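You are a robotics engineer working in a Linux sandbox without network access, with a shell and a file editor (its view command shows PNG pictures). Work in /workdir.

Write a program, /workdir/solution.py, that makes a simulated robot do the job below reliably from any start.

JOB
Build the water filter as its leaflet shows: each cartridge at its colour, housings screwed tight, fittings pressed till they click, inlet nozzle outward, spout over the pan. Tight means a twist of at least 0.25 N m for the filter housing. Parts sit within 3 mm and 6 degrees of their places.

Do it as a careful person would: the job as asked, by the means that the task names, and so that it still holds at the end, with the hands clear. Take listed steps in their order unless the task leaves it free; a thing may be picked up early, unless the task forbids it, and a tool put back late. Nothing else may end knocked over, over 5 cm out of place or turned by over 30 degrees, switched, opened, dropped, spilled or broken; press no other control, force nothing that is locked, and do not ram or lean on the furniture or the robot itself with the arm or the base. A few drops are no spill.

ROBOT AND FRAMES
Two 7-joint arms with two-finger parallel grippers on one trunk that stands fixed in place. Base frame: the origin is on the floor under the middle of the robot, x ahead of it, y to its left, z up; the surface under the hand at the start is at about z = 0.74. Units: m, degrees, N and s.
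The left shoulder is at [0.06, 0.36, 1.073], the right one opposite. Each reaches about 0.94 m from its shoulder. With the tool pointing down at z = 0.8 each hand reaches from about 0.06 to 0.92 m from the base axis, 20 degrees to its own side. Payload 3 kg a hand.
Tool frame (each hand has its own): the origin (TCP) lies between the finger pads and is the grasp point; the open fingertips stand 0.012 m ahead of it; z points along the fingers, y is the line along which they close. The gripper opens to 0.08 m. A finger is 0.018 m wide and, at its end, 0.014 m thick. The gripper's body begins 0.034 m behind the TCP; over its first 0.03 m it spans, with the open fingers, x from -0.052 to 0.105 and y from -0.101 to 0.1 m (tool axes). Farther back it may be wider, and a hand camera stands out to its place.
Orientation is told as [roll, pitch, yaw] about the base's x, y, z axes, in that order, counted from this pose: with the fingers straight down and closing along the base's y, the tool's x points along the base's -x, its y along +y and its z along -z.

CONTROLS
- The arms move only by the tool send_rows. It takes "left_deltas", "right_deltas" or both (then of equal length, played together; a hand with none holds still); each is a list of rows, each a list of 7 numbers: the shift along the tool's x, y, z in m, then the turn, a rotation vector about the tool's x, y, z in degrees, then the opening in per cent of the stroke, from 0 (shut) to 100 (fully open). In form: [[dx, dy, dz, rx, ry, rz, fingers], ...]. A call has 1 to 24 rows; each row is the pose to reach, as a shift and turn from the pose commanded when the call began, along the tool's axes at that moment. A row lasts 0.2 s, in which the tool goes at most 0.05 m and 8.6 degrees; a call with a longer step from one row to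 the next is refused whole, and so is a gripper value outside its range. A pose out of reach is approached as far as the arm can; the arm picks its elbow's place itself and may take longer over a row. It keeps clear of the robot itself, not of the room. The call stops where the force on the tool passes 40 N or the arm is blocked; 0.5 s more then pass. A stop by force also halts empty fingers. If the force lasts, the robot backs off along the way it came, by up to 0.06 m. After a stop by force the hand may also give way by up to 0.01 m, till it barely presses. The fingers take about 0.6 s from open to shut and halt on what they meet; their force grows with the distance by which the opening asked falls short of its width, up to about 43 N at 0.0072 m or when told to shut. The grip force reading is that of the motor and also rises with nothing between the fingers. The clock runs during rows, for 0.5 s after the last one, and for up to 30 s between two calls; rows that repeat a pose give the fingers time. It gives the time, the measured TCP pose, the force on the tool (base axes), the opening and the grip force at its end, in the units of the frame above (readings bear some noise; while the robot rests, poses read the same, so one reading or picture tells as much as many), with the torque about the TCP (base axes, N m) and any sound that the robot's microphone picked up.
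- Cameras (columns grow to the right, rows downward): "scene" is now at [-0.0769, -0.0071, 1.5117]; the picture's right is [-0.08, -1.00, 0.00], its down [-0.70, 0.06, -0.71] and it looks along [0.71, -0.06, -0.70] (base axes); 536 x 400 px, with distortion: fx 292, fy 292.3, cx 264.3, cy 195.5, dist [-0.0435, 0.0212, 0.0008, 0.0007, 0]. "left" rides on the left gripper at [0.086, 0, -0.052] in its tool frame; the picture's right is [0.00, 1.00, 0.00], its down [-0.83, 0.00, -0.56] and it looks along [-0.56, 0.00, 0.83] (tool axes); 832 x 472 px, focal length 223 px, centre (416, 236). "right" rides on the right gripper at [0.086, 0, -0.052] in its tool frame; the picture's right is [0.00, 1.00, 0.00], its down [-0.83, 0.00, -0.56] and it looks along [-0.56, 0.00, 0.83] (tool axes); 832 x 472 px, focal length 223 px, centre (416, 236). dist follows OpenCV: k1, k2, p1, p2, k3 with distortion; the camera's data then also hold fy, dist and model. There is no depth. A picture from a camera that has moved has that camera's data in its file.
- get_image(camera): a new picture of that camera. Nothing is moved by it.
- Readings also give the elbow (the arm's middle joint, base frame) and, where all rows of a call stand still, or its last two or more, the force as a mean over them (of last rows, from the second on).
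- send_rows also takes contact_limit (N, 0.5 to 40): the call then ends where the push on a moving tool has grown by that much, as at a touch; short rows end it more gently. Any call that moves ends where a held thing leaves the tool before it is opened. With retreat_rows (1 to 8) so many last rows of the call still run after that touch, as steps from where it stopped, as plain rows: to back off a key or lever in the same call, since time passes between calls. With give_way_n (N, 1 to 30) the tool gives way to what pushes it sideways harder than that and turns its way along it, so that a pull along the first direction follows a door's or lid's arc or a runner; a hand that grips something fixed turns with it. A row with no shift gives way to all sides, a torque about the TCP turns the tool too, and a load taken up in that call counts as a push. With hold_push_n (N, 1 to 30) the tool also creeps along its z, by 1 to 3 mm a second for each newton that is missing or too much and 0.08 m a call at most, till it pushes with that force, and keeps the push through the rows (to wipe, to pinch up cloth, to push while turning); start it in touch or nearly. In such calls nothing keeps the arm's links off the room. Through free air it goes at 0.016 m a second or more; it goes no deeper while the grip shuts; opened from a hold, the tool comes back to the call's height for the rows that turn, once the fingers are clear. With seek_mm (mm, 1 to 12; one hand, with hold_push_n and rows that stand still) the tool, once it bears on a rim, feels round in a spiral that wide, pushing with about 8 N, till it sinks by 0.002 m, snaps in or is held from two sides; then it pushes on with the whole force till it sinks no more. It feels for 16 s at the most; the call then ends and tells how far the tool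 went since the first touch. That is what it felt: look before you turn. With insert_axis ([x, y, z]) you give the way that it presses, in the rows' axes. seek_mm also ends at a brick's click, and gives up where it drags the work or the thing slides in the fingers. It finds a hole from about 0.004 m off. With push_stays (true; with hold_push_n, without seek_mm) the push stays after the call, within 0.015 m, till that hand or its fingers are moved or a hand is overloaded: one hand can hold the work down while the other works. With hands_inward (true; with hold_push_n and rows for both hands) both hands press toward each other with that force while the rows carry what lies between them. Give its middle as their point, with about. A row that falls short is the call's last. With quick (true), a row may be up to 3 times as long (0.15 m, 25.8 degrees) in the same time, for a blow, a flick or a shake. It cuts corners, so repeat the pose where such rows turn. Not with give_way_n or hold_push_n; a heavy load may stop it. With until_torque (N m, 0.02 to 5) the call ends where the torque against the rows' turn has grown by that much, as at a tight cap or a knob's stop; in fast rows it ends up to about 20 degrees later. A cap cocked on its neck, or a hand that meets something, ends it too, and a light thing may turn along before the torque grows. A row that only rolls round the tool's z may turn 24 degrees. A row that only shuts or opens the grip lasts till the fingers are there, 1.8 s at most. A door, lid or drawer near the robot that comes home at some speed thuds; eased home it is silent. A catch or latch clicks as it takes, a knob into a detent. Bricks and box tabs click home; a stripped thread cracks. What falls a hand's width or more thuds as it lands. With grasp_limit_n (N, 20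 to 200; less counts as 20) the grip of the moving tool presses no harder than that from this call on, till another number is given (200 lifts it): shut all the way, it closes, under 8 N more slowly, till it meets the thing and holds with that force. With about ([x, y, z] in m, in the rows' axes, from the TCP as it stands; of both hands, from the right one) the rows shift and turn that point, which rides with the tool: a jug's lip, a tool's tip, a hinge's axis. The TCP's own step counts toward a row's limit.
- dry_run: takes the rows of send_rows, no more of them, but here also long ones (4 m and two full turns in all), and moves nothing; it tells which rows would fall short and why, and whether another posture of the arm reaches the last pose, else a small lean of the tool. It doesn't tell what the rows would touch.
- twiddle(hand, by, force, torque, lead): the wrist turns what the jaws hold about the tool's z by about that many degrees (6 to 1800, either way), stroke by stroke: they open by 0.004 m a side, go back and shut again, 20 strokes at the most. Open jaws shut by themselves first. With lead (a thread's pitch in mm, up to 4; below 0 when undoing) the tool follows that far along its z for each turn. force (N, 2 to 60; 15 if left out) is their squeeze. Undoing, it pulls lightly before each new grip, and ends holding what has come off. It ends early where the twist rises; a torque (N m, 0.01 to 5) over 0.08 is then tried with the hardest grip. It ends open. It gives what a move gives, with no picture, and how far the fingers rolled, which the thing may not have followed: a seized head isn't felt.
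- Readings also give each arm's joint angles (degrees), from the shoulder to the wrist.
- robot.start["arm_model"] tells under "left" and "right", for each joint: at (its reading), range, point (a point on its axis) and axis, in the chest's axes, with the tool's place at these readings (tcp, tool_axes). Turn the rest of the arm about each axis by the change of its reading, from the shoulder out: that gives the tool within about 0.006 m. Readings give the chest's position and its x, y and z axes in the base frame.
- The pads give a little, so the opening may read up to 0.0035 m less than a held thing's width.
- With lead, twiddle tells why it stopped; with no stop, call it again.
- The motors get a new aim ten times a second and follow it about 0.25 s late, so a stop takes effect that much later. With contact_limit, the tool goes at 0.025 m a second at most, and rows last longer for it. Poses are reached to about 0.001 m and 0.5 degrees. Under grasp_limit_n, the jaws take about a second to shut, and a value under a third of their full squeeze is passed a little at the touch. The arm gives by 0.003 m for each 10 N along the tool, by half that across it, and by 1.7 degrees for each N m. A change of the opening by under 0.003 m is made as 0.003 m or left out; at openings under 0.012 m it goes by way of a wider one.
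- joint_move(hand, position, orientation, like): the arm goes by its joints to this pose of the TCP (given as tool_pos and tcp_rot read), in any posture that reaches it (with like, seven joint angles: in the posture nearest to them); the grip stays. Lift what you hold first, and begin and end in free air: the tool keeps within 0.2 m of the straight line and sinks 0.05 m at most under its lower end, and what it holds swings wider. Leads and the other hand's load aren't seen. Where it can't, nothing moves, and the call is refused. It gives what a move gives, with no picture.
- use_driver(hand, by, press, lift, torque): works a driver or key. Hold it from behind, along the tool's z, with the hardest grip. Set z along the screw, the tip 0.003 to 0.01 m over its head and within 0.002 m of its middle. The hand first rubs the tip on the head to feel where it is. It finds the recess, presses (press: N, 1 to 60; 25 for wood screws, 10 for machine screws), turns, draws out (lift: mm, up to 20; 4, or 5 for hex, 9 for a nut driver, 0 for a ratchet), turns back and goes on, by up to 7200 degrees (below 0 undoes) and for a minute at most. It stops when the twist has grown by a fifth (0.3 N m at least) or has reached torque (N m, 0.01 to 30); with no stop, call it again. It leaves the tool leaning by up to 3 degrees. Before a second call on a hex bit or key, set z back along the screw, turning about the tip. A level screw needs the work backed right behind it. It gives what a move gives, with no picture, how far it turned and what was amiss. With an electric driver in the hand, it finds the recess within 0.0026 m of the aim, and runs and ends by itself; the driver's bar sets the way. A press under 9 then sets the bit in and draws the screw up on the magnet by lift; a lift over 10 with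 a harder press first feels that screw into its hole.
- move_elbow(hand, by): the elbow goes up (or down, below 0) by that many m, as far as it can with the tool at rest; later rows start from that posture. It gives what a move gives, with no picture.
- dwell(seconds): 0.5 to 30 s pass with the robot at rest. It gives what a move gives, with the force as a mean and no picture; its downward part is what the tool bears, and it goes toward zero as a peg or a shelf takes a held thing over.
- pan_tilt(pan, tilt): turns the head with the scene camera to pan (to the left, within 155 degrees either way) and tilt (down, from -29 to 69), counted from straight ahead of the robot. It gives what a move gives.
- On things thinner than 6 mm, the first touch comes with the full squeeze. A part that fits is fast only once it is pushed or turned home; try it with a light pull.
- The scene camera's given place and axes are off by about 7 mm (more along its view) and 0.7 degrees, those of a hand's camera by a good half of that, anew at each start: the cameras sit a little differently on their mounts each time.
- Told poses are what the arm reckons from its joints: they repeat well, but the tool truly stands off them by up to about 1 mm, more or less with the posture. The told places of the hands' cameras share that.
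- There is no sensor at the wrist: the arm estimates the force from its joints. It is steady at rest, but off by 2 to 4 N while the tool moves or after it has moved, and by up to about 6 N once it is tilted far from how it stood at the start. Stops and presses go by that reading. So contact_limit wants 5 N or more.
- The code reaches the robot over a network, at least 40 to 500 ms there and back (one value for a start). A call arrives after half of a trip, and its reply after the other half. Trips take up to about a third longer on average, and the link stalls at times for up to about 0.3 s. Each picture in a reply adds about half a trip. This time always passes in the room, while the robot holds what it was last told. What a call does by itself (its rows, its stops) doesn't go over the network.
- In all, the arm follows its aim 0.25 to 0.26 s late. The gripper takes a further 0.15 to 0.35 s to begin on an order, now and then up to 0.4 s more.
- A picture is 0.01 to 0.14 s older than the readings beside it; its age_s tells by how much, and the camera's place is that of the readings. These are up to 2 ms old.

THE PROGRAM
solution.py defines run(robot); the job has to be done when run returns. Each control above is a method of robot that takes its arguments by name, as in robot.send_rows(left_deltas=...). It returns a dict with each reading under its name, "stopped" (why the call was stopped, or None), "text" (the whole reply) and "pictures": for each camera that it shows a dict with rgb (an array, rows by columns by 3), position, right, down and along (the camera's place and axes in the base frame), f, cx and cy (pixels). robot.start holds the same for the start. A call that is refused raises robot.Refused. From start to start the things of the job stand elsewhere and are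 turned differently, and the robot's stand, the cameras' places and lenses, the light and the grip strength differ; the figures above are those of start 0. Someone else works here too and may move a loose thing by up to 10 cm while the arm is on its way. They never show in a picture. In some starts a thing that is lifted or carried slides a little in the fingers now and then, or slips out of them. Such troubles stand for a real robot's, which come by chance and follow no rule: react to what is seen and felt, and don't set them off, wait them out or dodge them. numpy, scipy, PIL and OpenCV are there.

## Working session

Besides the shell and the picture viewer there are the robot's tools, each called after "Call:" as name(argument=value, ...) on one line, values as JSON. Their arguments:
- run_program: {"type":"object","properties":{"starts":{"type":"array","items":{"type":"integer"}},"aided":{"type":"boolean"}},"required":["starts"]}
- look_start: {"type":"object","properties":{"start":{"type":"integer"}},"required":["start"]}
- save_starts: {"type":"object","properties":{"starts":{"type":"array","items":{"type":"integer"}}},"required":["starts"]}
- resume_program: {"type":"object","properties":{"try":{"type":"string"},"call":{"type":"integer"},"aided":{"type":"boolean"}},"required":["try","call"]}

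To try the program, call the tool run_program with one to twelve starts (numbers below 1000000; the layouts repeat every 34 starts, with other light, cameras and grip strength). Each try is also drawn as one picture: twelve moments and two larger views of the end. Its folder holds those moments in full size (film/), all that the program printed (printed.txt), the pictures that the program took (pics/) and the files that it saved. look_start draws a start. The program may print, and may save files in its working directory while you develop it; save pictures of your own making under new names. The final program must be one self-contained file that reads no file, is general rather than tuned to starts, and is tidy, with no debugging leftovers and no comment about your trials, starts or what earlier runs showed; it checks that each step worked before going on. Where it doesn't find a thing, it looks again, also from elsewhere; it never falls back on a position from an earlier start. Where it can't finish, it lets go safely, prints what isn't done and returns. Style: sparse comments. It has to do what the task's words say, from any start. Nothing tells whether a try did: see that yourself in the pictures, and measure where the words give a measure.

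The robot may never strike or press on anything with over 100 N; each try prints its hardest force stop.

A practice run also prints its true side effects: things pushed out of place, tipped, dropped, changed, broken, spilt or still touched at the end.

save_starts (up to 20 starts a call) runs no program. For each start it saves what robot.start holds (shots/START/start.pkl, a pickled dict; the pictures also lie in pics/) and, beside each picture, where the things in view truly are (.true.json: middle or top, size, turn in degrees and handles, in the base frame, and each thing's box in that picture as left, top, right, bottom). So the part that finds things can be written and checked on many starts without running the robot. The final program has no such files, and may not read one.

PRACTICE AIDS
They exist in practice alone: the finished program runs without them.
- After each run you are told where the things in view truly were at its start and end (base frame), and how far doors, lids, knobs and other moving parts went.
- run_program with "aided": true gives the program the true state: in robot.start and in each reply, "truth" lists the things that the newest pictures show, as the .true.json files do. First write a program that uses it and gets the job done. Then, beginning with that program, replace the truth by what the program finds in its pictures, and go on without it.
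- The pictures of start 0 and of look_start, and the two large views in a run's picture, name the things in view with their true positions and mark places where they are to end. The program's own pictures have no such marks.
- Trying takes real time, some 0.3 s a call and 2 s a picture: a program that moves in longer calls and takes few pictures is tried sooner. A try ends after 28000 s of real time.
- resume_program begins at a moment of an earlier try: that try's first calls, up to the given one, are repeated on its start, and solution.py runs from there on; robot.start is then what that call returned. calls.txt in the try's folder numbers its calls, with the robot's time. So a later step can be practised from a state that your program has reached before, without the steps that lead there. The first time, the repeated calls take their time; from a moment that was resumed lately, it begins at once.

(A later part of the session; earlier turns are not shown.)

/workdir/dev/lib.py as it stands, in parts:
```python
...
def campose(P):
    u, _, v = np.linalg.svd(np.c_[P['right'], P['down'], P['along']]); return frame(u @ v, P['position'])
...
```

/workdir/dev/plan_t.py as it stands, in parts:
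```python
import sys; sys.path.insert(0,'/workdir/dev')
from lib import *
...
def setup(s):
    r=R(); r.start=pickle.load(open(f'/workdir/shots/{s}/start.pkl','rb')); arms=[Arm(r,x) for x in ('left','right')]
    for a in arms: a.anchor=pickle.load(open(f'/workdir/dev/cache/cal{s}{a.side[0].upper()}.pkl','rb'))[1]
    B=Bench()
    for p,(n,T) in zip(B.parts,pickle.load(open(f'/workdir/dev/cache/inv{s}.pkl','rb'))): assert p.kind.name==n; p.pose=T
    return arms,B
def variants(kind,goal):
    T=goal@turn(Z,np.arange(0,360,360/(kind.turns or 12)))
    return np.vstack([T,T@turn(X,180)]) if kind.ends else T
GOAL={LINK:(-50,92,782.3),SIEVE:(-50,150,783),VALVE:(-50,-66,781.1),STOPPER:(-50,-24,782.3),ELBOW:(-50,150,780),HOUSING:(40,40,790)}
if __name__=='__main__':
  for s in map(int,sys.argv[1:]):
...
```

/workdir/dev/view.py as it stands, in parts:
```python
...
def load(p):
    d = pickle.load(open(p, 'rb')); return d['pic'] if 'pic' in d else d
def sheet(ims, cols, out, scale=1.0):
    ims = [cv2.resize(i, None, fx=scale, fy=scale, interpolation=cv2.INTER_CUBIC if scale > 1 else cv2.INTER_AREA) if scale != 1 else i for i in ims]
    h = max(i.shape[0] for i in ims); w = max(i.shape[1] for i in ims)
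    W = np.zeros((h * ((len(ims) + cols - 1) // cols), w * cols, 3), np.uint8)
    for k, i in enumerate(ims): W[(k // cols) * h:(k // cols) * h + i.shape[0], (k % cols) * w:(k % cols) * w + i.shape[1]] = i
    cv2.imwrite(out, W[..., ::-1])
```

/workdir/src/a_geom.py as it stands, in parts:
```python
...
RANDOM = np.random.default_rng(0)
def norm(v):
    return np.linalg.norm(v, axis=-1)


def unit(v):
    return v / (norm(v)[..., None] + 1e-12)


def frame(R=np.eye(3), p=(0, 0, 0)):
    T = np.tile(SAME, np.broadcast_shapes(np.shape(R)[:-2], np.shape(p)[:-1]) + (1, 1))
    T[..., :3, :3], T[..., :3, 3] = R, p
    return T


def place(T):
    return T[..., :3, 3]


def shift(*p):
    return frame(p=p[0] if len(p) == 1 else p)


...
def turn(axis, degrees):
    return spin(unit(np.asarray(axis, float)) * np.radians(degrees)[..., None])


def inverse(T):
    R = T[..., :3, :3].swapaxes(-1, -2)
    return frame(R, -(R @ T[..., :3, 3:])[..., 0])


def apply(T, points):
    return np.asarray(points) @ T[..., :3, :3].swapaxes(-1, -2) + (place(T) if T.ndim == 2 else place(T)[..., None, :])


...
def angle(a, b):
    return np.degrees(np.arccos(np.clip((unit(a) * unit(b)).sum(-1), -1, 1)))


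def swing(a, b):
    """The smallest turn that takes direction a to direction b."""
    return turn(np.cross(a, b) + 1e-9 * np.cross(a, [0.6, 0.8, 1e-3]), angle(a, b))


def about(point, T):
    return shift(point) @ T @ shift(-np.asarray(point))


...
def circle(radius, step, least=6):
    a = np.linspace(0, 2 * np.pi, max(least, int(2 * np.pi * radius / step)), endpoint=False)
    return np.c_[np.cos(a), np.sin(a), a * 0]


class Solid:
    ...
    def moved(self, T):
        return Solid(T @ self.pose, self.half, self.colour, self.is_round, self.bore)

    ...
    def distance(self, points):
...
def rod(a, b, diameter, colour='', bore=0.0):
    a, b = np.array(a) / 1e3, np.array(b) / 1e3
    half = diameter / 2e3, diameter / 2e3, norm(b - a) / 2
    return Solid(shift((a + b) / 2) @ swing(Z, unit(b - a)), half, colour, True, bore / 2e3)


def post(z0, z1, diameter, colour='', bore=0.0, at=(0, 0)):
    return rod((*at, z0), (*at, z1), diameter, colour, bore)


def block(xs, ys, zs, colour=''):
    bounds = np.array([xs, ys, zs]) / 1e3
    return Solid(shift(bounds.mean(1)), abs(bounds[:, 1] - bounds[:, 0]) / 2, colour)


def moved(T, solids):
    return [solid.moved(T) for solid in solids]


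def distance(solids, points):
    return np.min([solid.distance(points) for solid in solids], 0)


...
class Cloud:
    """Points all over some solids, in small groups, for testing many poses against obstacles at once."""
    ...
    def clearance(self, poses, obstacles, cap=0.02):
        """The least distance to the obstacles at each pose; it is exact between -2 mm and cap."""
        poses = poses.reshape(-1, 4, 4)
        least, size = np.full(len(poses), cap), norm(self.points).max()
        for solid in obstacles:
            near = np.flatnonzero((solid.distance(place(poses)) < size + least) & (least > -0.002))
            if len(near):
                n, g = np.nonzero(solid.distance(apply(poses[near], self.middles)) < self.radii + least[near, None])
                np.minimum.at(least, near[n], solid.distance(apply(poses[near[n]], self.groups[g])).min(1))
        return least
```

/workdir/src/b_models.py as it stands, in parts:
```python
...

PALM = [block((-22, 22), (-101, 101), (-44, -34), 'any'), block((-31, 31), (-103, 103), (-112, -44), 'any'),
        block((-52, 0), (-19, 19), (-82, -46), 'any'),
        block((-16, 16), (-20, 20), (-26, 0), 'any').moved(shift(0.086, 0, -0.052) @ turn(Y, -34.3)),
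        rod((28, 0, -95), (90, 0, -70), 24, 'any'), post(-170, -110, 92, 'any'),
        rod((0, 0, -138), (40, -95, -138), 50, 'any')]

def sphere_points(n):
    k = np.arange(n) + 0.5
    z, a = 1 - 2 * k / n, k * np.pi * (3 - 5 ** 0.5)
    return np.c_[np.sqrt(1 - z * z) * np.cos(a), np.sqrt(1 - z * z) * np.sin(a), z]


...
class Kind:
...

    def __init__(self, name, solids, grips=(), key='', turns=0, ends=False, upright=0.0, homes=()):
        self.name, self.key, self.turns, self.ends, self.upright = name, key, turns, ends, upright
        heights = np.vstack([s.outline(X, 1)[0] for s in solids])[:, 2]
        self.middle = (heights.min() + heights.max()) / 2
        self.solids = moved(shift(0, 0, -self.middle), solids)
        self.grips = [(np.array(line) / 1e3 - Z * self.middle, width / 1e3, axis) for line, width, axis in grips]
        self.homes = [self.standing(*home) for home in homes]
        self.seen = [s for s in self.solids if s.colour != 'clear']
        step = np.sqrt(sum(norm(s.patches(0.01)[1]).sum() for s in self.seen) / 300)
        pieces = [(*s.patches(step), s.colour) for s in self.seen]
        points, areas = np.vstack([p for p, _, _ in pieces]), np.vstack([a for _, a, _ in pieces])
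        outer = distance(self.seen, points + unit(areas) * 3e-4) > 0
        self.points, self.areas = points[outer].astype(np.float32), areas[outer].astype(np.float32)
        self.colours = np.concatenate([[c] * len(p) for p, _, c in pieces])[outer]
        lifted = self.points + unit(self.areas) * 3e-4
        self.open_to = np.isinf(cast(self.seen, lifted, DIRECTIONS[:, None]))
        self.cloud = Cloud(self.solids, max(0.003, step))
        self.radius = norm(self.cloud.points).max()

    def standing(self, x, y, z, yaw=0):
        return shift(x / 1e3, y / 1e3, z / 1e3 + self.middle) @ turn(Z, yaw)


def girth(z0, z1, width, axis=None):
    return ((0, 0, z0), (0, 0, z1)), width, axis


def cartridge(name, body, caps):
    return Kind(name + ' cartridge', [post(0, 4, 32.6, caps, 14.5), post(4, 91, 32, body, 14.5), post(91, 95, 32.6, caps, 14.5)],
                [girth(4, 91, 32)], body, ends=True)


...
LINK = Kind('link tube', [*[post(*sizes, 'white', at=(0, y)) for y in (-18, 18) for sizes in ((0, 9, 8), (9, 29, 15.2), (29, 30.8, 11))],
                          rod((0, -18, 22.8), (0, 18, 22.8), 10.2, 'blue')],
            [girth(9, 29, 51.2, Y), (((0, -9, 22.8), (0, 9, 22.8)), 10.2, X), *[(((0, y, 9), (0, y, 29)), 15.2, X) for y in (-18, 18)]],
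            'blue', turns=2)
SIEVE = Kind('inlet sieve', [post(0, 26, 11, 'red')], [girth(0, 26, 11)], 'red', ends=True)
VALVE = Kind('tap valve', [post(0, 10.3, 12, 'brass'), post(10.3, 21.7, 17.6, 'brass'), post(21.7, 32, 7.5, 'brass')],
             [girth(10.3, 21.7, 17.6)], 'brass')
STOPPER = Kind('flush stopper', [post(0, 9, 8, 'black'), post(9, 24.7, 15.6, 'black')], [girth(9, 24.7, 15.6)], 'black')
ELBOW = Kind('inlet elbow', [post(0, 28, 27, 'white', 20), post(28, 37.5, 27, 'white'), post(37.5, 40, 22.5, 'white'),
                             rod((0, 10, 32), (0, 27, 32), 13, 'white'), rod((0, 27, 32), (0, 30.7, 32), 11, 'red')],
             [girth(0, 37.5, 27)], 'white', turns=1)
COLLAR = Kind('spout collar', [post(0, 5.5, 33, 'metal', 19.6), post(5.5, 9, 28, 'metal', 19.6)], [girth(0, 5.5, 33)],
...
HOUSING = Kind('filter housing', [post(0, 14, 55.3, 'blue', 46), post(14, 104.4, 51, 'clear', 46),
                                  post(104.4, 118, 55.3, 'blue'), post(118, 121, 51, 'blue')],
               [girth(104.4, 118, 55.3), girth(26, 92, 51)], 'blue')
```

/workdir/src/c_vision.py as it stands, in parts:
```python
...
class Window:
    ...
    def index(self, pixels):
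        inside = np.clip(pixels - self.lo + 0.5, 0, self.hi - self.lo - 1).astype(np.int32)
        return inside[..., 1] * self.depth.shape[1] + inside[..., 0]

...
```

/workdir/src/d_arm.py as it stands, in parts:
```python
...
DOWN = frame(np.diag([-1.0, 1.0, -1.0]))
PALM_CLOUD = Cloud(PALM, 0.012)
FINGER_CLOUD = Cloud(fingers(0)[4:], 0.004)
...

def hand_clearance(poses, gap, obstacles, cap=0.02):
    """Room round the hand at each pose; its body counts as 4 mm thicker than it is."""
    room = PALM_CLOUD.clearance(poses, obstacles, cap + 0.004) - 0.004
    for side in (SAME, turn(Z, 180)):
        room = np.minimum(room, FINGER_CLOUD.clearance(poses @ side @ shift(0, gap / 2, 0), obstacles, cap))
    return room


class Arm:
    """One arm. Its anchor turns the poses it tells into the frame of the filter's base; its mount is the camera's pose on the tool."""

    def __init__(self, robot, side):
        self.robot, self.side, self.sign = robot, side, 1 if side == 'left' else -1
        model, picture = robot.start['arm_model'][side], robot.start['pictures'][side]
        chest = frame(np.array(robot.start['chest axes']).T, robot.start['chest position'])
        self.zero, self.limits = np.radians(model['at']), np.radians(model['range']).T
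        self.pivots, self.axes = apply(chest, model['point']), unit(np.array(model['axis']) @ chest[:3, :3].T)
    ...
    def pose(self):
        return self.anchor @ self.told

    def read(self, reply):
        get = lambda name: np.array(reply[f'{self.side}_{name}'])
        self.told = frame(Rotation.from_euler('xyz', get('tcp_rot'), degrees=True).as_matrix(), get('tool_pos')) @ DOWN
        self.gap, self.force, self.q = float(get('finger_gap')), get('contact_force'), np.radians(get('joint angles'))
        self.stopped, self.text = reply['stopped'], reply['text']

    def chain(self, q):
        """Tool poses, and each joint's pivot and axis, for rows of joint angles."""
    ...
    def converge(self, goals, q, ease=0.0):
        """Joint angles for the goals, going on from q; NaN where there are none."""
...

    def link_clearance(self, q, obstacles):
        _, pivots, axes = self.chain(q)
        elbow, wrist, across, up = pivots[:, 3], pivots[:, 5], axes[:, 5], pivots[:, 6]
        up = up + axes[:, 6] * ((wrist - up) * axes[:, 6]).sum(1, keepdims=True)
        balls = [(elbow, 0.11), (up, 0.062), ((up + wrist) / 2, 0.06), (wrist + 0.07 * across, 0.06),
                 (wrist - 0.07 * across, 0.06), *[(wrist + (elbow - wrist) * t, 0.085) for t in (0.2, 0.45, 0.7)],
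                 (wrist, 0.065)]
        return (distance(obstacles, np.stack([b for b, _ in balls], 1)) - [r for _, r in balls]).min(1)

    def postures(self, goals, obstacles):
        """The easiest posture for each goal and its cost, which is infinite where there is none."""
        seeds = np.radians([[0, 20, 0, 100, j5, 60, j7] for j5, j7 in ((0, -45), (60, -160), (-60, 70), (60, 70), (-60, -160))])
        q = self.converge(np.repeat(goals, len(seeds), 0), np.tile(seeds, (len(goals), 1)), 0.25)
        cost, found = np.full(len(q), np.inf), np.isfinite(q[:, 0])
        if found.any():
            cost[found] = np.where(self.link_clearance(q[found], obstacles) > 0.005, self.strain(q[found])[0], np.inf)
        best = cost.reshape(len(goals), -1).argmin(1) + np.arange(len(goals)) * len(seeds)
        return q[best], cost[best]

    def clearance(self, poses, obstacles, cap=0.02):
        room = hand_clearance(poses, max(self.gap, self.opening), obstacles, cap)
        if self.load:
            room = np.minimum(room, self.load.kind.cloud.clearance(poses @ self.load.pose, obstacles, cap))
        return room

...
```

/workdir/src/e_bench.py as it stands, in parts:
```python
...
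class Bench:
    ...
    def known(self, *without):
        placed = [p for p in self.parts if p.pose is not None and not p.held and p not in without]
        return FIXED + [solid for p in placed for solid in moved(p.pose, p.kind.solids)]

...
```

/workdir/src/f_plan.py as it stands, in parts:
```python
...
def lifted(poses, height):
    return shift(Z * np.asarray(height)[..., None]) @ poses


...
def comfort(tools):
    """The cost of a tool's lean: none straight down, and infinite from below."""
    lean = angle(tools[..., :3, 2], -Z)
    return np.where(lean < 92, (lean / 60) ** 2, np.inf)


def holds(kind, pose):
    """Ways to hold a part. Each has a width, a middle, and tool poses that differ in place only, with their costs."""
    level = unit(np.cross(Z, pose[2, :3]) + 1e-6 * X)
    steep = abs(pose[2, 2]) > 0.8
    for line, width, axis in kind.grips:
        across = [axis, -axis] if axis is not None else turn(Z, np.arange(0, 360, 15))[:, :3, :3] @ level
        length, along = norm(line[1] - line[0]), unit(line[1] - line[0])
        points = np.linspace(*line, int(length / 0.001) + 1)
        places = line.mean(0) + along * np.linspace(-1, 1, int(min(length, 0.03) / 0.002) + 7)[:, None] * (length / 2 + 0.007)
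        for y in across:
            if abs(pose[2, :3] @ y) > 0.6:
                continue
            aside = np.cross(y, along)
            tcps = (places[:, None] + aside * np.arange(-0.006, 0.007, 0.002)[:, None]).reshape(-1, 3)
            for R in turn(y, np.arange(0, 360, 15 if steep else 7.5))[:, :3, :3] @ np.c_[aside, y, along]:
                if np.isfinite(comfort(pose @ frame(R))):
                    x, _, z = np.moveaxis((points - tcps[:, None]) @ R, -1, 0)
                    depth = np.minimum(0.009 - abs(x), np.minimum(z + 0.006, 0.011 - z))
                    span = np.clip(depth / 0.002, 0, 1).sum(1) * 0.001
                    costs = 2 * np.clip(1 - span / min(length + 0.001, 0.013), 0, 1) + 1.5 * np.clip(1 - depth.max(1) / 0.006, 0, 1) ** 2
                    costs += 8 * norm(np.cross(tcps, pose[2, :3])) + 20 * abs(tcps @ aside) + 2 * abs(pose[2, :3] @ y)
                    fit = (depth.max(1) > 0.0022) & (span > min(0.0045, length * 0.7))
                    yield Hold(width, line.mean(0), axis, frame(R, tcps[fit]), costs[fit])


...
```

```bash
cd /workdir; export OMP_NUM_THREADS=1 OPENBLAS_NUM_THREADS=1; python - <<'E'
import re
s=open('src/b_models.py').read()
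a=s.index('PALM = ['); b=s.index('def sphere_points')
s=s[:a]+'''PALM = [block((-19, 19), (-99, 99), (-55, -41), 'any'), block((-23, 23), (-102, 102), (-112, -50), 'any'),
        block((-14, 14), (-93, 93), (-42, -34), 'any'), block((-31, 31), (-60, 60), (-112, -62), 'any'),
        block((-52, 0), (-19, 19), (-82, -46), 'any'),
        block((-10, 10), (-16, 16), (-26, -3.5), 'any').moved(shift(0.086, 0, -0.052) @ turn(Y, -34.3)),
        rod((28, 0, -95), (90, 0, -70), 24, 'any'), post(-170, -110, 92, 'any'),
        rod((0, 0, -138), (40, -95, -138), 50, 'any')]


'''+s[b:]
s=s.replace("def __init__(self, name, solids, grips=(), key='', turns=0, ends=False, upright=0.0, homes=()):","def __init__(self, name, solids, grips=(), key='', turns=0, ends=False, upright=0.0, homes=(), tips=()):")
s=s.replace("        self.grips = [(np.array(line) / 1e3 - Z * self.middle, width / 1e3, axis) for line, width, axis in grips]\n",
"        self.grips, self.tips = ([(np.array(line) / 1e3 - Z * self.middle, width / 1e3, axis) for line, width, axis in g] for g in (grips, tips))\n")
s=s.replace("""def cartridge(name""","""def endwise(height, y=0):
    return ((0, y - 2.5, height / 2), (0, y + 2.5, height / 2)), height, Z


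def cartridge(name""")
s=s.replace("'blue', turns=2)","'blue', turns=2, tips=[endwise(30.8, -18), endwise(30.8, 18)])")
s=s.replace("'red', ends=True)","'red', ends=True, tips=[endwise(26)])")
s=s.replace("[girth(10.3, 21.7, 17.6)], 'brass')","[girth(10.3, 21.7, 17.6)], 'brass', tips=[endwise(32)])")
s=s.replace("[girth(9, 24.7, 15.6)], 'black')","[girth(9, 24.7, 15.6)], 'black',\n               tips=[endwise(24.7)])")
s=s.replace("'white', turns=1)","'white', turns=1, tips=[endwise(40)])")
open('src/b_models.py','w').write(s)
s=open('src/a_geom.py').read()
s=s.replace('''"""The least distance to the obstacles at each pose; it is exact between -2 mm and cap."""''','''"""The least distance to the obstacles at each pose; it is exact up to cap, unless they overlap by far."""''')
s=s.replace("(least > -0.002))","(least > min(cap, 0) - 0.002))")
open('src/a_geom.py','w').write(s)
s=open('src/d_arm.py').read()
a=s.index('def hand_clearance'); b=s.index('class Arm')
s=s[:a]+'''def hand_clearance(poses, gaps, obstacles, cap=0.02):
    """Room round the hand at each pose; its body counts as 2 mm thicker than it is."""
    room = PALM_CLOUD.clearance(poses, obstacles, cap + 0.002) - 0.002
    free = room > min(cap, 0) - 0.002
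    out = np.broadcast_to(shift(np.multiply.outer(gaps, Y / 2)), poses.shape)[free]
    sides = np.array([poses[free] @ out, poses[free] @ turn(Z, 180) @ out])
    room[free] = np.minimum(room[free], FINGER_CLOUD.clearance(sides, obstacles, cap).reshape(2, -1).min(0))
    return room


'''+s[b:]
s=s.replace("PALM_CLOUD = Cloud(PALM, 0.012)","PALM_CLOUD = Cloud(PALM, 0.01)")
open('src/d_arm.py','w').write(s)
s=open('src/f_plan.py').read()
s=s[:s.index('def holds(')]+'''def holds(grips, pose):
    """Families of tool poses, in a part's frame, that put the pads on its grips and differ in place only; with costs."""
    up = pose[2, :3]
    level = unit(np.cross(Z, up) + 1e-6 * X)
    for line, width, axis in grips:
        across = [axis, -axis] if axis is not None else turn(Z, np.arange(0, 360, 15))[:, :3, :3] @ level
        length, along = norm(line[1] - line[0]), unit(line[1] - line[0])
        points = np.linspace(*line, int(length / 0.001) + 1)
        places = line.mean(0) + along * np.linspace(-1, 1, int(min(length, 0.03) / 0.002) + 7)[:, None] * (length / 2 + 0.007)
        for y in (y for y in across if abs(up @ y) < 0.6):
            aside = np.cross(y, along)
            tcps = (places[:, None] + aside * np.arange(-0.008, 0.009, 0.002)[:, None]).reshape(-1, 3)
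            for R in turn(y, np.arange(0, 360, 15 if abs(up[2]) > 0.8 else 7.5))[:, :3, :3] @ np.c_[aside, y, along]:
                if up @ R[:, 2] < 0.03:
                    x, _, z = np.moveaxis((points - tcps[:, None]) @ R, -1, 0)
                    depth = np.minimum(0.009 - abs(x), np.minimum(z + 0.006, 0.012 - z))
                    span = np.clip(depth / 0.002, 0, 1).sum(1) * 0.001
                    costs = 2 * np.clip(1 - span / min(length + 0.001, 0.013), 0, 1) + 2 * abs(up @ y)
                    costs += 2 * np.clip(1 - depth.max(1) / 0.007, 0, 1) ** 2 + 8 * norm(np.cross(tcps, up)) + 20 * abs(tcps @ aside)
                    fit = (depth.max(1) > 0.0022) & (span > min(0.0045, length * 0.7))
                    if fit.any():
                        yield frame(R, tcps[fit]), costs[fit], width, line.mean(0)


def room_cost(room):
    return np.where(room > 0.0003, 1.5 * np.clip(1 - room / 0.003, 0, 1) ** 2 + 0.4 * np.clip(1 - room / 0.008, 0, 1), np.inf)


def way_in(tools, gaps, obstacles, heights=(0, 0.007, 0.018, 0.035, 0.06)):
    """The least room round the open hand on its way straight down to each pose."""
    room = np.full(len(tools), 0.008)
    for height in heights:
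        free = room > 0
        room[free] = np.minimum(room[free], hand_clearance(lifted(tools[free], height), gaps[free], obstacles, 0.008))
    return room


def leading(groups, costs, count):
    """The cheapest few of each group, by index."""
    order = np.lexsort((costs, groups))
    rank = np.arange(len(order)) - np.searchsorted(groups[order], groups[order])
    return order[(rank < count) & np.isfinite(costs[order])]


class Plan:
    """An arm, its tool's pose on the part, the width and the opening there, the part's target, and postures over both places."""

    def __init__(self, cost, arm, tool, width, gap, target, postures):
        self.cost, self.arm, self.tool, self.width, self.gap = cost, arm, tool, width, gap
        self.target, self.postures = target, postures


class Planner:
    """Plans for one part as it lies now. Rough ones may take it endwise or askew, only to carry it somewhere else."""

    def __init__(self, part, obstacles, rough=False):
        self.kind, self.pose, self.obstacles = part.kind, part.pose, obstacles
        own, families = moved(part.pose, part.kind.solids), []
        for tools, costs, width, middle in holds(part.kind.grips + part.kind.tips * rough, part.pose):
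            upright = abs(part.pose[2, 2]) > 0.8
            for skew in (0, -15, 15, -30, 30) if rough and not upright else (0,):
                if not rough or angle((part.pose @ tools[0])[:3, 2], -Z) < 48:
                    families.append((about(middle, turn(part.pose[2, :3], skew)) @ tools, costs + abs(skew) / 20, width, skew))
        middles = np.array([frame(tools[0, :3, :3], place(tools).mean(0)) for tools, *_ in families])
        likely = PALM_CLOUD.clearance(part.pose @ middles, obstacles, -0.009 - part.kind.radius / 3) > -0.0091 - part.kind.radius / 3
        families = [family for family, keep in zip(families, likely) if keep] or families[:1]
        tools, costs = np.vstack([f[0] for f in families]), np.concatenate([f[1] for f in families])
        family = np.repeat(np.arange(len(families)), [len(f[1]) for f in families])
        widths, skews = np.array([f[2:] for f in families])[family].T
        k = np.flatnonzero(hand_clearance(part.pose @ tools, widths + 0.005, obstacles, 0.001) > 0.0003)
        k = k[(hand_clearance(tools[k], widths[k] + 0.0005, part.kind.solids, 0.001) > -0.0003) | (skews[k] != 0)]
        k = k[leading(family[k], costs[k] + RANDOM.uniform(0, 0.4, len(k)), 8 if rough else 20)]
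        gaps = np.minimum(0.08, widths[k] + np.array([0.024, 0.016, 0.01, 0.006])[:, None])
        totals = np.array([cost + room_cost(way_in(part.pose @ tools[k], gap, obstacles + own))
                           for gap, cost in zip(gaps, (0.1, 0, 0.25, 0.7))])
        self.tools, self.widths, self.family = tools[k], widths[k], family[k]
        self.costs, self.gaps = totals.min(0) + costs[k] + comfort(part.pose @ tools[k]), gaps[totals.argmin(0), np.arange(len(k))]

    def best(self, targets, arms, lean=1.0, extra=0.0):
        """The cheapest plan that brings the part to one of the targets, or None. The lean at the target is weighted."""
        bounds = self.costs[:, None] + lean * comfort(targets @ self.tools[:, None]) + extra
        order = np.argsort(bounds + RANDOM.uniform(0, 0.3, bounds.shape), None)[:np.isfinite(bounds).sum()]
        plans, tried = [], set()
        for first in range(0, min(len(order), 15000), 1000):
            k, t = np.unravel_index(order[first:first + 1000], bounds.shape)
            if plans and min(plan.cost for plan in plans) < bounds[k, t].min() + 2:
                break
            costs = bounds[k, t] + room_cost(way_in(targets[t] @ self.tools[k], np.minimum(0.08, self.widths[k] + 0.007), self.obstacles))
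            pairs = self.family[k] * len(targets) + t
            best = [n for n in leading(pairs, costs, 1) if pairs[n] not in tried]
            best = sorted(best, key=costs.__getitem__)[:60]
            tried.update(pairs[best])
            plans += self.reachable(costs[best], k[best], targets[t[best]], arms) if best else []
        return min(plans, key=lambda plan: plan.cost, default=None)

    def reachable(self, costs, chosen, targets, arms):
        plans = []
        ends = np.stack([self.pose @ self.tools[chosen], targets @ self.tools[chosen]], 1).reshape(-1, 4, 4)
        for arm, bias in arms:
            q, strain = arm.postures(ends, self.obstacles)
            above = arm.converge(lifted(ends, 0.04), np.nan_to_num(q)).reshape(-1, 2, 7)
            totals = costs + bias + 0.5 * strain.reshape(-1, 2).sum(1) + 0.15 * np.ptp(above, axis=1).max(1)
            plans += [Plan(total, arm, self.tools[k], self.widths[k], self.gaps[k], target, postures)
                      for total, k, target, postures in zip(totals, chosen, targets, above) if np.isfinite(total)]
        return plans
'''
open('src/f_plan.py','w').write(s)
s=open('dev/plan_t.py').read()
s=s[:s.index("if __name__")]+'''def show_plan(pl,p): return f'{pl.cost:.1f} {pl.arm.side[0]} w{pl.width*1e3:.0f}+{(pl.gap-pl.width)*1e3:.0f} lean {angle((p.pose@pl.tool)[:3,2],-Z):.0f},{angle((pl.target@pl.tool)[:3,2],-Z):.0f}' if pl else 'NONE'
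if __name__=='__main__':
  for s in map(int,sys.argv[1:]):
    arms,B=setup(s)
    for p in B.parts:
        if p.kind not in GOAL or p.pose is None or abs(p.pose[2,2])>0.9: continue
        t=time.time(); P=Planner(p,B.known(p)); out=f'{s} {p.kind.name[-7:]:8s} {(place(p.pose)*1e3).round().astype(int)} az {np.degrees(np.arctan2(p.pose[1,2],p.pose[0,2])):4.0f} n {np.isfinite(P.costs).sum()} {time.time()-t:.1f}s'
        for name,T in (('direct',variants(p.kind,p.kind.standing(*GOAL[p.kind]))),('stand',p.kind.standing(*((-40,-135,780.5) if p.kind is not HOUSING else (-200,100,740.5)))@turn(Z,np.arange(0,360,30)))):
            t=time.time(); pl=P.best(T,[(a,0) for a in arms]); out+=f' | {name} {show_plan(pl,p)} {time.time()-t:.1f}s'
        if not pl:
            t=time.time(); P=Planner(p,B.known(p),True)
            T=shift(-0.2,0,p.pose[2,3]-0.005)@turn(Z,np.arange(0,360,30))@frame(p.pose[:3,:3]); T=T[T[:,0,2]<-0.6]; T[:,2,3]=max(0.752,T[0,2,3])
            pl=P.best(T,[(a,0) for a in arms]); out+=f' | fetch {show_plan(pl,p)} n {np.isfinite(P.costs).sum()} {time.time()-t:.1f}s'
        print(out,flush=True)
'''
open('dev/plan_t.py','w').write(s)
E
python dev/plan_t.py 0 1 > /tmp/p0.txt 2>&1 & python dev/plan_t.py 2 3 > /tmp/p1.txt 2>&1; wait; cat /tmp/p0.txt /tmp/p1.txt
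```

```text
0 housing  [172 276 776] az  160 n 230 2.7s | direct 2.2 l w55+16 lean 28,60 0.5s | stand 2.2 l w55+16 lean 28,60 0.4s
0 housing  [ 89 401 777] az -167 n 959 3.0s | direct 3.1 l w51+16 lean 21,75 0.2s | stand 3.0 l w51+16 lean 21,75 0.2s
0 nk tube  [167 -81 758] az -159 n 0 0.2s | direct NONE 0.0s | stand NONE 0.0s | fetch 1.3 r w31+16 lean 7,7 n 456 3.1s
0 nk tube  [ 186 -137  753] az   75 n 0 0.2s | direct NONE 0.0s | stand NONE 0.0s | fetch 3.5 r w31+16 lean 30,30 n 59 1.6s
0 t elbow  [ 190 -277  762] az  -66 n 403 2.0s | direct NONE 0.0s | stand NONE 0.0s | fetch 1.0 r w27+16 lean 4,4 n 730 8.7s
0 p valve  [ 117 -119  759] az   76 n 5 0.5s | direct NONE 0.0s | stand NONE 0.0s | fetch 3.6 r w18+16 lean 7,7 n 61 3.1s
0 stopper  [  12 -217  757] az  -43 n 21 0.7s | direct NONE 0.0s | stand NONE 0.0s | fetch 1.0 r w25+16 lean 2,2 n 429 4.5s
1 housing  [223 130 768] az  -90 n 8 1.8s | direct 6.3 l w51+16 lean 30,90 0.2s | stand 6.2 l w51+16 lean 30,90 0.1s
1 housing  [179 273 776] az  -51 n 582 2.5s | direct 3.9 l w51+16 lean 22,82 0.5s | stand 3.9 l w51+16 lean 22,82 0.3s
1 housing  [183 355 775] az  -27 n 91 1.6s | direct NONE 0.1s | stand NONE 0.0s | fetch 1.7 l w51+16 lean 17,17 n 254 6.4s
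1 nk tube  [176  30 758] az  176 n 192 0.6s | direct 3.6 l w51+16 lean 9,82 0.1s | stand 3.4 l w51+16 lean 9,82 0.2s
1 nk tube  [ 198 -116  752] az  158 n 9 0.3s | direct 3.6 r w51+16 lean 46,23 0.1s | stand 3.5 r w51+16 lean 46,23 0.2s
1 t elbow  [  67 -282  763] az  155 n 157 1.8s | direct NONE 0.0s | stand NONE 0.0s | fetch 0.3 r w40+16 lean 0,0 n 754 9.7s
1 p valve  [ 215 -205  750] az  108 n 0 0.2s | direct NONE 0.0s | stand NONE 0.0s | fetch NONE n 13 0.7s
1 stopper  [176 -40 758] az  -47 n 150 0.7s | direct NONE 0.1s | stand NONE 0.1s | fetch 1.0 r w25+16 lean 6,6 n 895 4.0s
2 housing  [162 171 776] az -164 n 157 2.9s | direct 3.4 l w51+16 lean 32,60 0.5s | stand 3.4 l w51+16 lean 32,60 0.4s
2 housing  [155 376 776] az  175 n 192 2.2s | direct 4.5 l w51+24 lean 40,60 0.5s | stand 4.5 l w51+24 lean 40,60 0.4s
2 nk tube  [209  76 749] az  111 n 0 0.1s | direct NONE 0.0s | stand NONE 0.0s | fetch NONE n 0 1.0s
2 nk tube  [183  30 754] az  103 n 0 0.1s | direct NONE 0.0s | stand NONE 0.0s | fetch 3.4 r w31+10 lean 11,11 n 33 1.4s
2 t elbow  [  97 -280  764] az -106 n 363 2.4s | direct NONE 0.0s | stand 2.7 r w27+16 lean 47,45 0.2s
2 p valve  [112  31 759] az  -17 n 225 1.0s | direct 3.9 l w18+16 lean 8,82 0.3s | stand 3.5 l w18+16 lean 8,82 0.4s
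2 stopper  [194 -44 749] az -142 n 0 0.3s | direct NONE 0.0s | stand NONE 0.0s | fetch NONE n 101 1.8s
3 housing  [131 260 777] az  176 n 3 2.2s | direct NONE 0.0s | stand NONE 0.0s | fetch 2.8 l w51+24 lean 27,27 n 12 9.8s
3 housing  [106 384 776] az -102 n 800 3.2s | direct 3.4 l w51+16 lean 20,75 0.3s | stand 4.3 l w51+16 lean 26,67 0.3s
3 nk tube  [205  39 749] az  167 n 69 0.4s | direct 5.3 l w51+10 lean 16,75 0.1s | stand 3.3 l w51+16 lean 16,75 0.2s
3 nk tube  [119   8 757] az   13 n 246 0.8s | direct 4.2 l w51+10 lean 7,82 0.2s | stand 3.8 l w51+10 lean 7,82 0.4s
3 t elbow  [ 199 -390  755] az  -97 n 0 0.5s | direct NONE 0.0s | stand NONE 0.0s | fetch NONE n 5 1.7s
3 p valve  [151  66 759] az  150 n 0 0.4s | direct NONE 0.0s | stand NONE 0.0s | fetch 0.9 l w32+16 lean 3,3 n 274 3.5s
3 stopper  [ 220 -147  748] az  -99 n 0 0.1s | direct NONE 0.0s | stand NONE 0.0s | fetch NONE n 20 0.6s
```

```bash
cd /workdir; export OMP_NUM_THREADS=1 OPENBLAS_NUM_THREADS=1; cat > /tmp/t.py <<'E'
import sys; sys.path.insert(0,'/workdir/dev')
from plan_t import *
for s,kind,i in ((2,STOPPER,0),(1,VALVE,0),(3,ELBOW,0),(3,STOPPER,0),(2,LINK,0)):
    arms,B=setup(s)
    p=[p for p in B.parts if p.kind is kind][i]
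    P=Planner(p,B.known(p),True); k=np.argsort(P.costs)[:np.isfinite(P.costs).sum()][:60:10]
    print(s,kind.name,place(p.pose),len(P.costs), place(arms[0].anchor))
    W=p.pose@P.tools[k]
    if not len(k): continue
    for a in arms:
        seeds = np.radians([[0, 20, 0, 100, j5, 60, j7] for j5, j7 in ((0, -45), (60, -160), (-60, 70), (60, 70), (-60, -160))])
        q=a.converge(np.repeat(W,5,0),np.tile(seeds,(len(W),1)),0.25)
        print(a.side,(a.link_clearance(np.nan_to_num(q),P.obstacles)*1e3+q[:,0]*0).round().reshape(-1,5).tolist())
    for w,c in zip(W,P.costs[k]): print('  %.1f'%c,'z',w[:3,2],'x',w[:3,0])
print(np.degrees(arms[0].limits))
E
python /tmp/t.py
```

```text
2 flush stopper [ 0.194 -0.044  0.749] 108 [-0.629  0.004 -0.   ]
left [[nan, nan, nan, nan, nan], [nan, nan, nan, nan, nan], [nan, nan, nan, nan, nan], [nan, nan, nan, nan, nan], [nan, nan, nan, nan, nan], [nan, nan, nan, nan, nan]]
right [[nan, nan, nan, nan, nan], [nan, nan, nan, nan, nan], [nan, nan, nan, nan, nan], [-29.0, -27.0, nan, nan, -28.0], [-10.0, -9.0, nan, nan, -10.0], [-29.0, -27.0, nan, nan, -29.0]]
  2.4 z [ 0.01   0.001 -1.   ] x [-0.99 -0.14 -0.01]
  2.9 z [ 0.139  0.02  -0.99 ] x [-0.98  -0.139 -0.14 ]
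  3.1 z [ 0.129  0.055 -0.99 ] x [-0.911 -0.388 -0.14 ]
  3.2 z [ 0.504  0.071 -0.861] x [0.853 0.121 0.509]
  3.4 z [ 0.266  0.038 -0.963] x [0.954 0.135 0.268]
  3.6 z [ 0.504  0.071 -0.861] x [0.853 0.121 0.509]
1 tap valve [ 0.215 -0.205  0.75 ] 20 [-0.629  0.005 -0.001]
left [[nan, nan, nan, nan, nan], [nan, nan, nan, nan, nan]]
right [[-7.0, -7.0, -7.0, -7.0, -7.0], [-9.0, -9.0, -9.0, -9.0, -9.0]]
  0.6 z [ 0.036 -0.035 -0.999] x [-0.952 -0.305 -0.024]
  1.6 z [ 0.036 -0.035 -0.999] x [-0.952 -0.305 -0.024]
3 inlet elbow [ 0.199 -0.39   0.755] 10 [-0.628  0.005  0.001]
left [[nan, nan, nan, nan, nan]]
right [[nan, nan, nan, nan, nan]]
  3.3 z [-0.326 -0.143 -0.935] x [-0.862 -0.361  0.356]
3 flush stopper [ 0.22  -0.147  0.748] 20 [-0.628  0.005  0.001]
left [[nan, nan, nan, nan, nan], [nan, nan, nan, nan, nan]]
right [[nan, nan, nan, nan, nan], [nan, nan, nan, nan, nan]]
  0.8 z [ 0.042  0.031 -0.999] x [-0.987  0.159 -0.037]
  1.9 z [ 0.033  0.041 -0.999] x [-0.994 -0.102 -0.037]
2 link tube [0.209 0.076 0.749] 0 [-0.629  0.004 -0.   ]
[[-164.  -99. -164.    6. -164.  -33. -209.]
 [ 164.   99.  164.  174.  164.  179.  119.]]
```

```bash
cd /workdir; export OMP_NUM_THREADS=1 OPENBLAS_NUM_THREADS=1; python - <<'E'
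s=open('src/d_arm.py').read()
a=s.index('    def link_clearance'); b=s.index('    def postures')
s=s[:a]+'''    def balls(self, q):
        """Middles and radii of balls that cover the forearm and the wrist."""
        _, pivots, axes = self.chain(q)
        wrist, forearm, across, down = pivots[:, 5], axes[:, 4], axes[:, 5], axes[:, 6]
        wrist = wrist + across * ((pivots[:, 6] - wrist) * across).sum(1, keepdims=True)
        head = pivots[:, 6] + down * ((wrist - pivots[:, 6]) * down).sum(1, keepdims=True)
        balls = [(pivots[:, 3], 0.11), *[(head + down * t, 0.047) for t in (-0.04, 0, 0.03)], ((head + wrist) / 2, 0.052),
                 *[(wrist + across * t, 0.054) for t in (-0.015, 0.02, 0.055, 0.085)],
                 *[(wrist - forearm * t + across * side, r) for t, side, r in
                   ((0.05, 0.083, 0.05), (0.1, 0.075, 0.048), (0.15, 0.055, 0.05), (0.2, 0.015, 0.064), (0.25, 0, 0.064), (0.31, 0, 0.07))]]
        return np.stack([middle for middle, _ in balls], 1), np.array([radius for _, radius in balls])

    def link_clearance(self, q, obstacles):
        middles, radii = self.balls(q)
        return (distance(obstacles, middles) - radii).min(1)

'''+s[b:]
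open('src/d_arm.py','w').write(s)
E
cat > /tmp/t.py <<'E'
import sys; sys.path.insert(0,'/workdir/dev')
from plan_t import *
ims=[]
for s in (0,3,7,12):
    r=R(); r.start=pickle.load(open(f'/workdir/shots/{s}/start.pkl','rb')); P=r.start['pictures']['scene']
    im=cv2.resize(P['rgb'],None,fx=1.5,fy=1.5); T=campose(P)
    for side in ('left','right'):
        a=Arm(r,side); M,rad=a.balls(a.q[None])
        for m,rr in zip(apply(inverse(T),M[0]),rad):
            if m[2]>0.15:
                ring=m+apply(swing(Z,unit(m)),circle(1,0.1))*rr; uv=(ring[:,:2]/ring[:,2:]*P['f']+(P['cx'],P['cy']))*1.5
                cv2.polylines(im,[uv.astype(np.int32)],True,(0,255,0),1)
    ims.append(im[:380])
sheet(ims,2,'/tmp/a.png')
E
python /tmp/t.py
```

```text
(no output)
```

View /tmp/a.png

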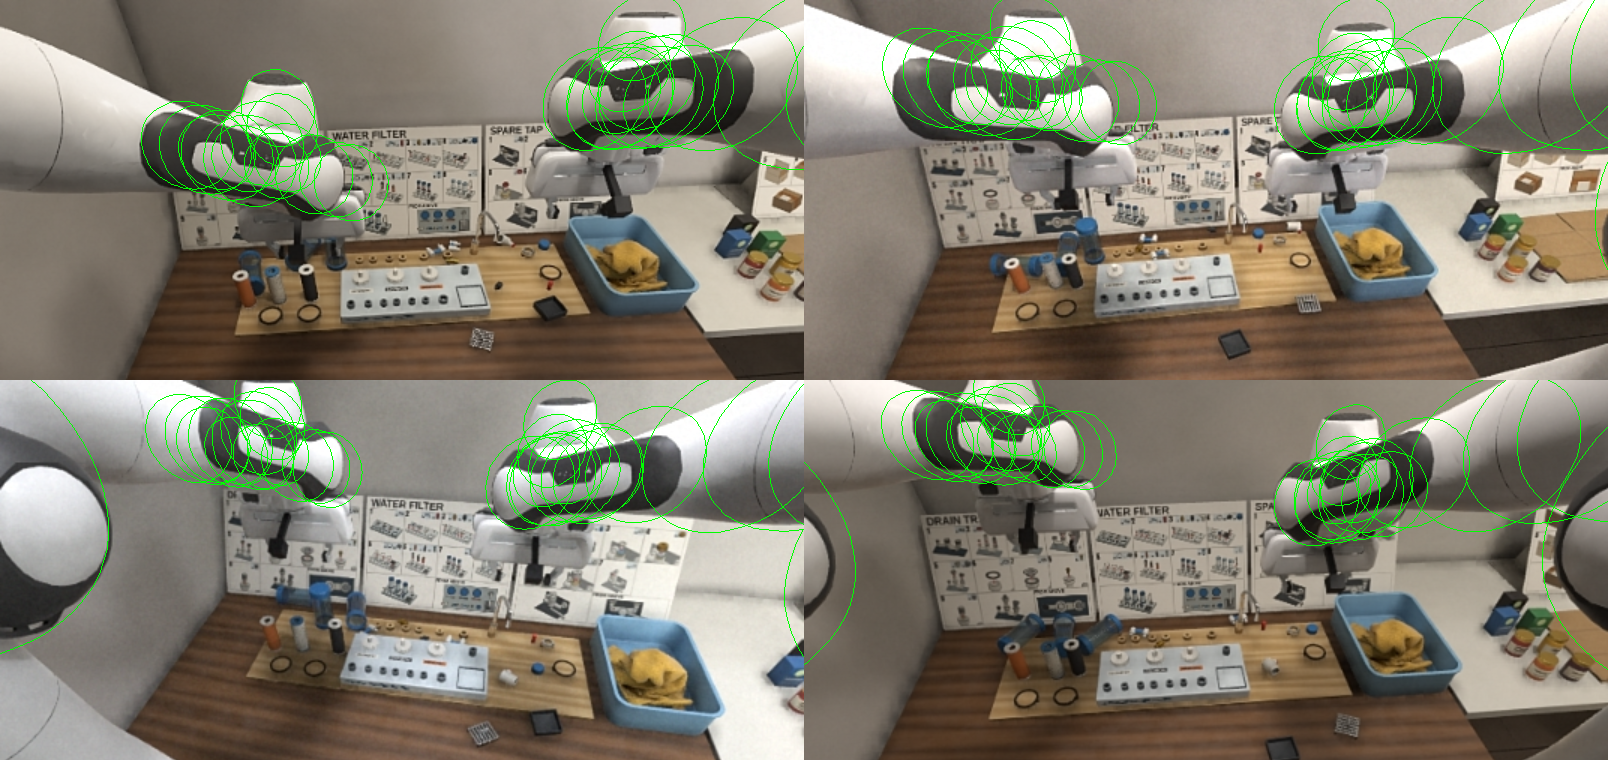

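```bash
cd /workdir; export OMP_NUM_THREADS=1 OPENBLAS_NUM_THREADS=1; cat > /tmp/t.py <<'E'
import sys; sys.path.insert(0,'/workdir/dev')
from plan_t import *
ims=[]
for s in (3,12):
  for flip in (1,-1):
    r=R(); r.start=pickle.load(open(f'/workdir/shots/{s}/start.pkl','rb')); P=r.start['pictures']['scene']
    im=cv2.resize(P['rgb'],None,fx=1.5,fy=1.5); T=campose(P)
    for side in ('left','right'):
        a=Arm(r,side); mask=np.zeros(im.shape[:2],np.uint8)
        ch=a.chain
        def chain(q):
            t,p,ax=ch(q); ax[:,5]*=flip; return t,p,ax
        a.chain=chain
        M,rad=a.balls(a.q[None])
        if s==3 and flip==1: print(ch(a.q[None])[1][0],ch(a.q[None])[2][0])
        for m,rr in zip(apply(inverse(T),M[0]),rad):
            if m[2]>0.15:
                ring=m+apply(swing(Z,unit(m)),circle(1,0.1))*rr; uv=ring[:,:2]/ring[:,2:]; r2=(uv**2).sum(1,keepdims=True); uv=(uv*(1+P['dist'][0]*r2+P['dist'][1]*r2**2)*P['f']+(P['cx'],P['cy']))*1.5
                cv2.fillPoly(mask,[uv.astype(np.int32)],1)
        im[(cv2.dilate(mask,np.ones((3,3)))-mask)>0]=(0,255,0)
    ims.append(im[:300])
sheet(ims,2,'/tmp/a.png')
E
python /tmp/t.py
```

```text
[[0.06  0.36  1.073]
 [0.06  0.36  1.073]
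 [0.035 0.37  1.388]
 [0.108 0.333 1.395]
 [0.452 0.165 1.306]
 [0.452 0.165 1.306]
 [0.531 0.126 1.199]] [[ 0.     0.    -1.   ]
 [ 0.36   0.933  0.   ]
 [ 0.08  -0.031 -0.996]
 [ 0.442  0.897  0.008]
 [-0.813  0.397  0.426]
 [ 0.439  0.898 -0.   ]
 [ 0.     0.     1.   ]]
[[ 0.06  -0.36   1.073]
 [ 0.06  -0.36   1.073]
 [-0.039 -0.367  1.373]
 [ 0.038 -0.355  1.399]
 [ 0.411 -0.302  1.286]
 [ 0.411 -0.302  1.286]
 [ 0.498 -0.29   1.18 ]] [[ 0.     0.     1.   ]
 [-0.068  0.998  0.   ]
 [-0.315 -0.022  0.949]
 [-0.147  0.989 -0.026]
 [ 0.869  0.117 -0.481]
 [-0.133  0.991 -0.   ]
 [ 0.003 -0.    -1.   ]]
```

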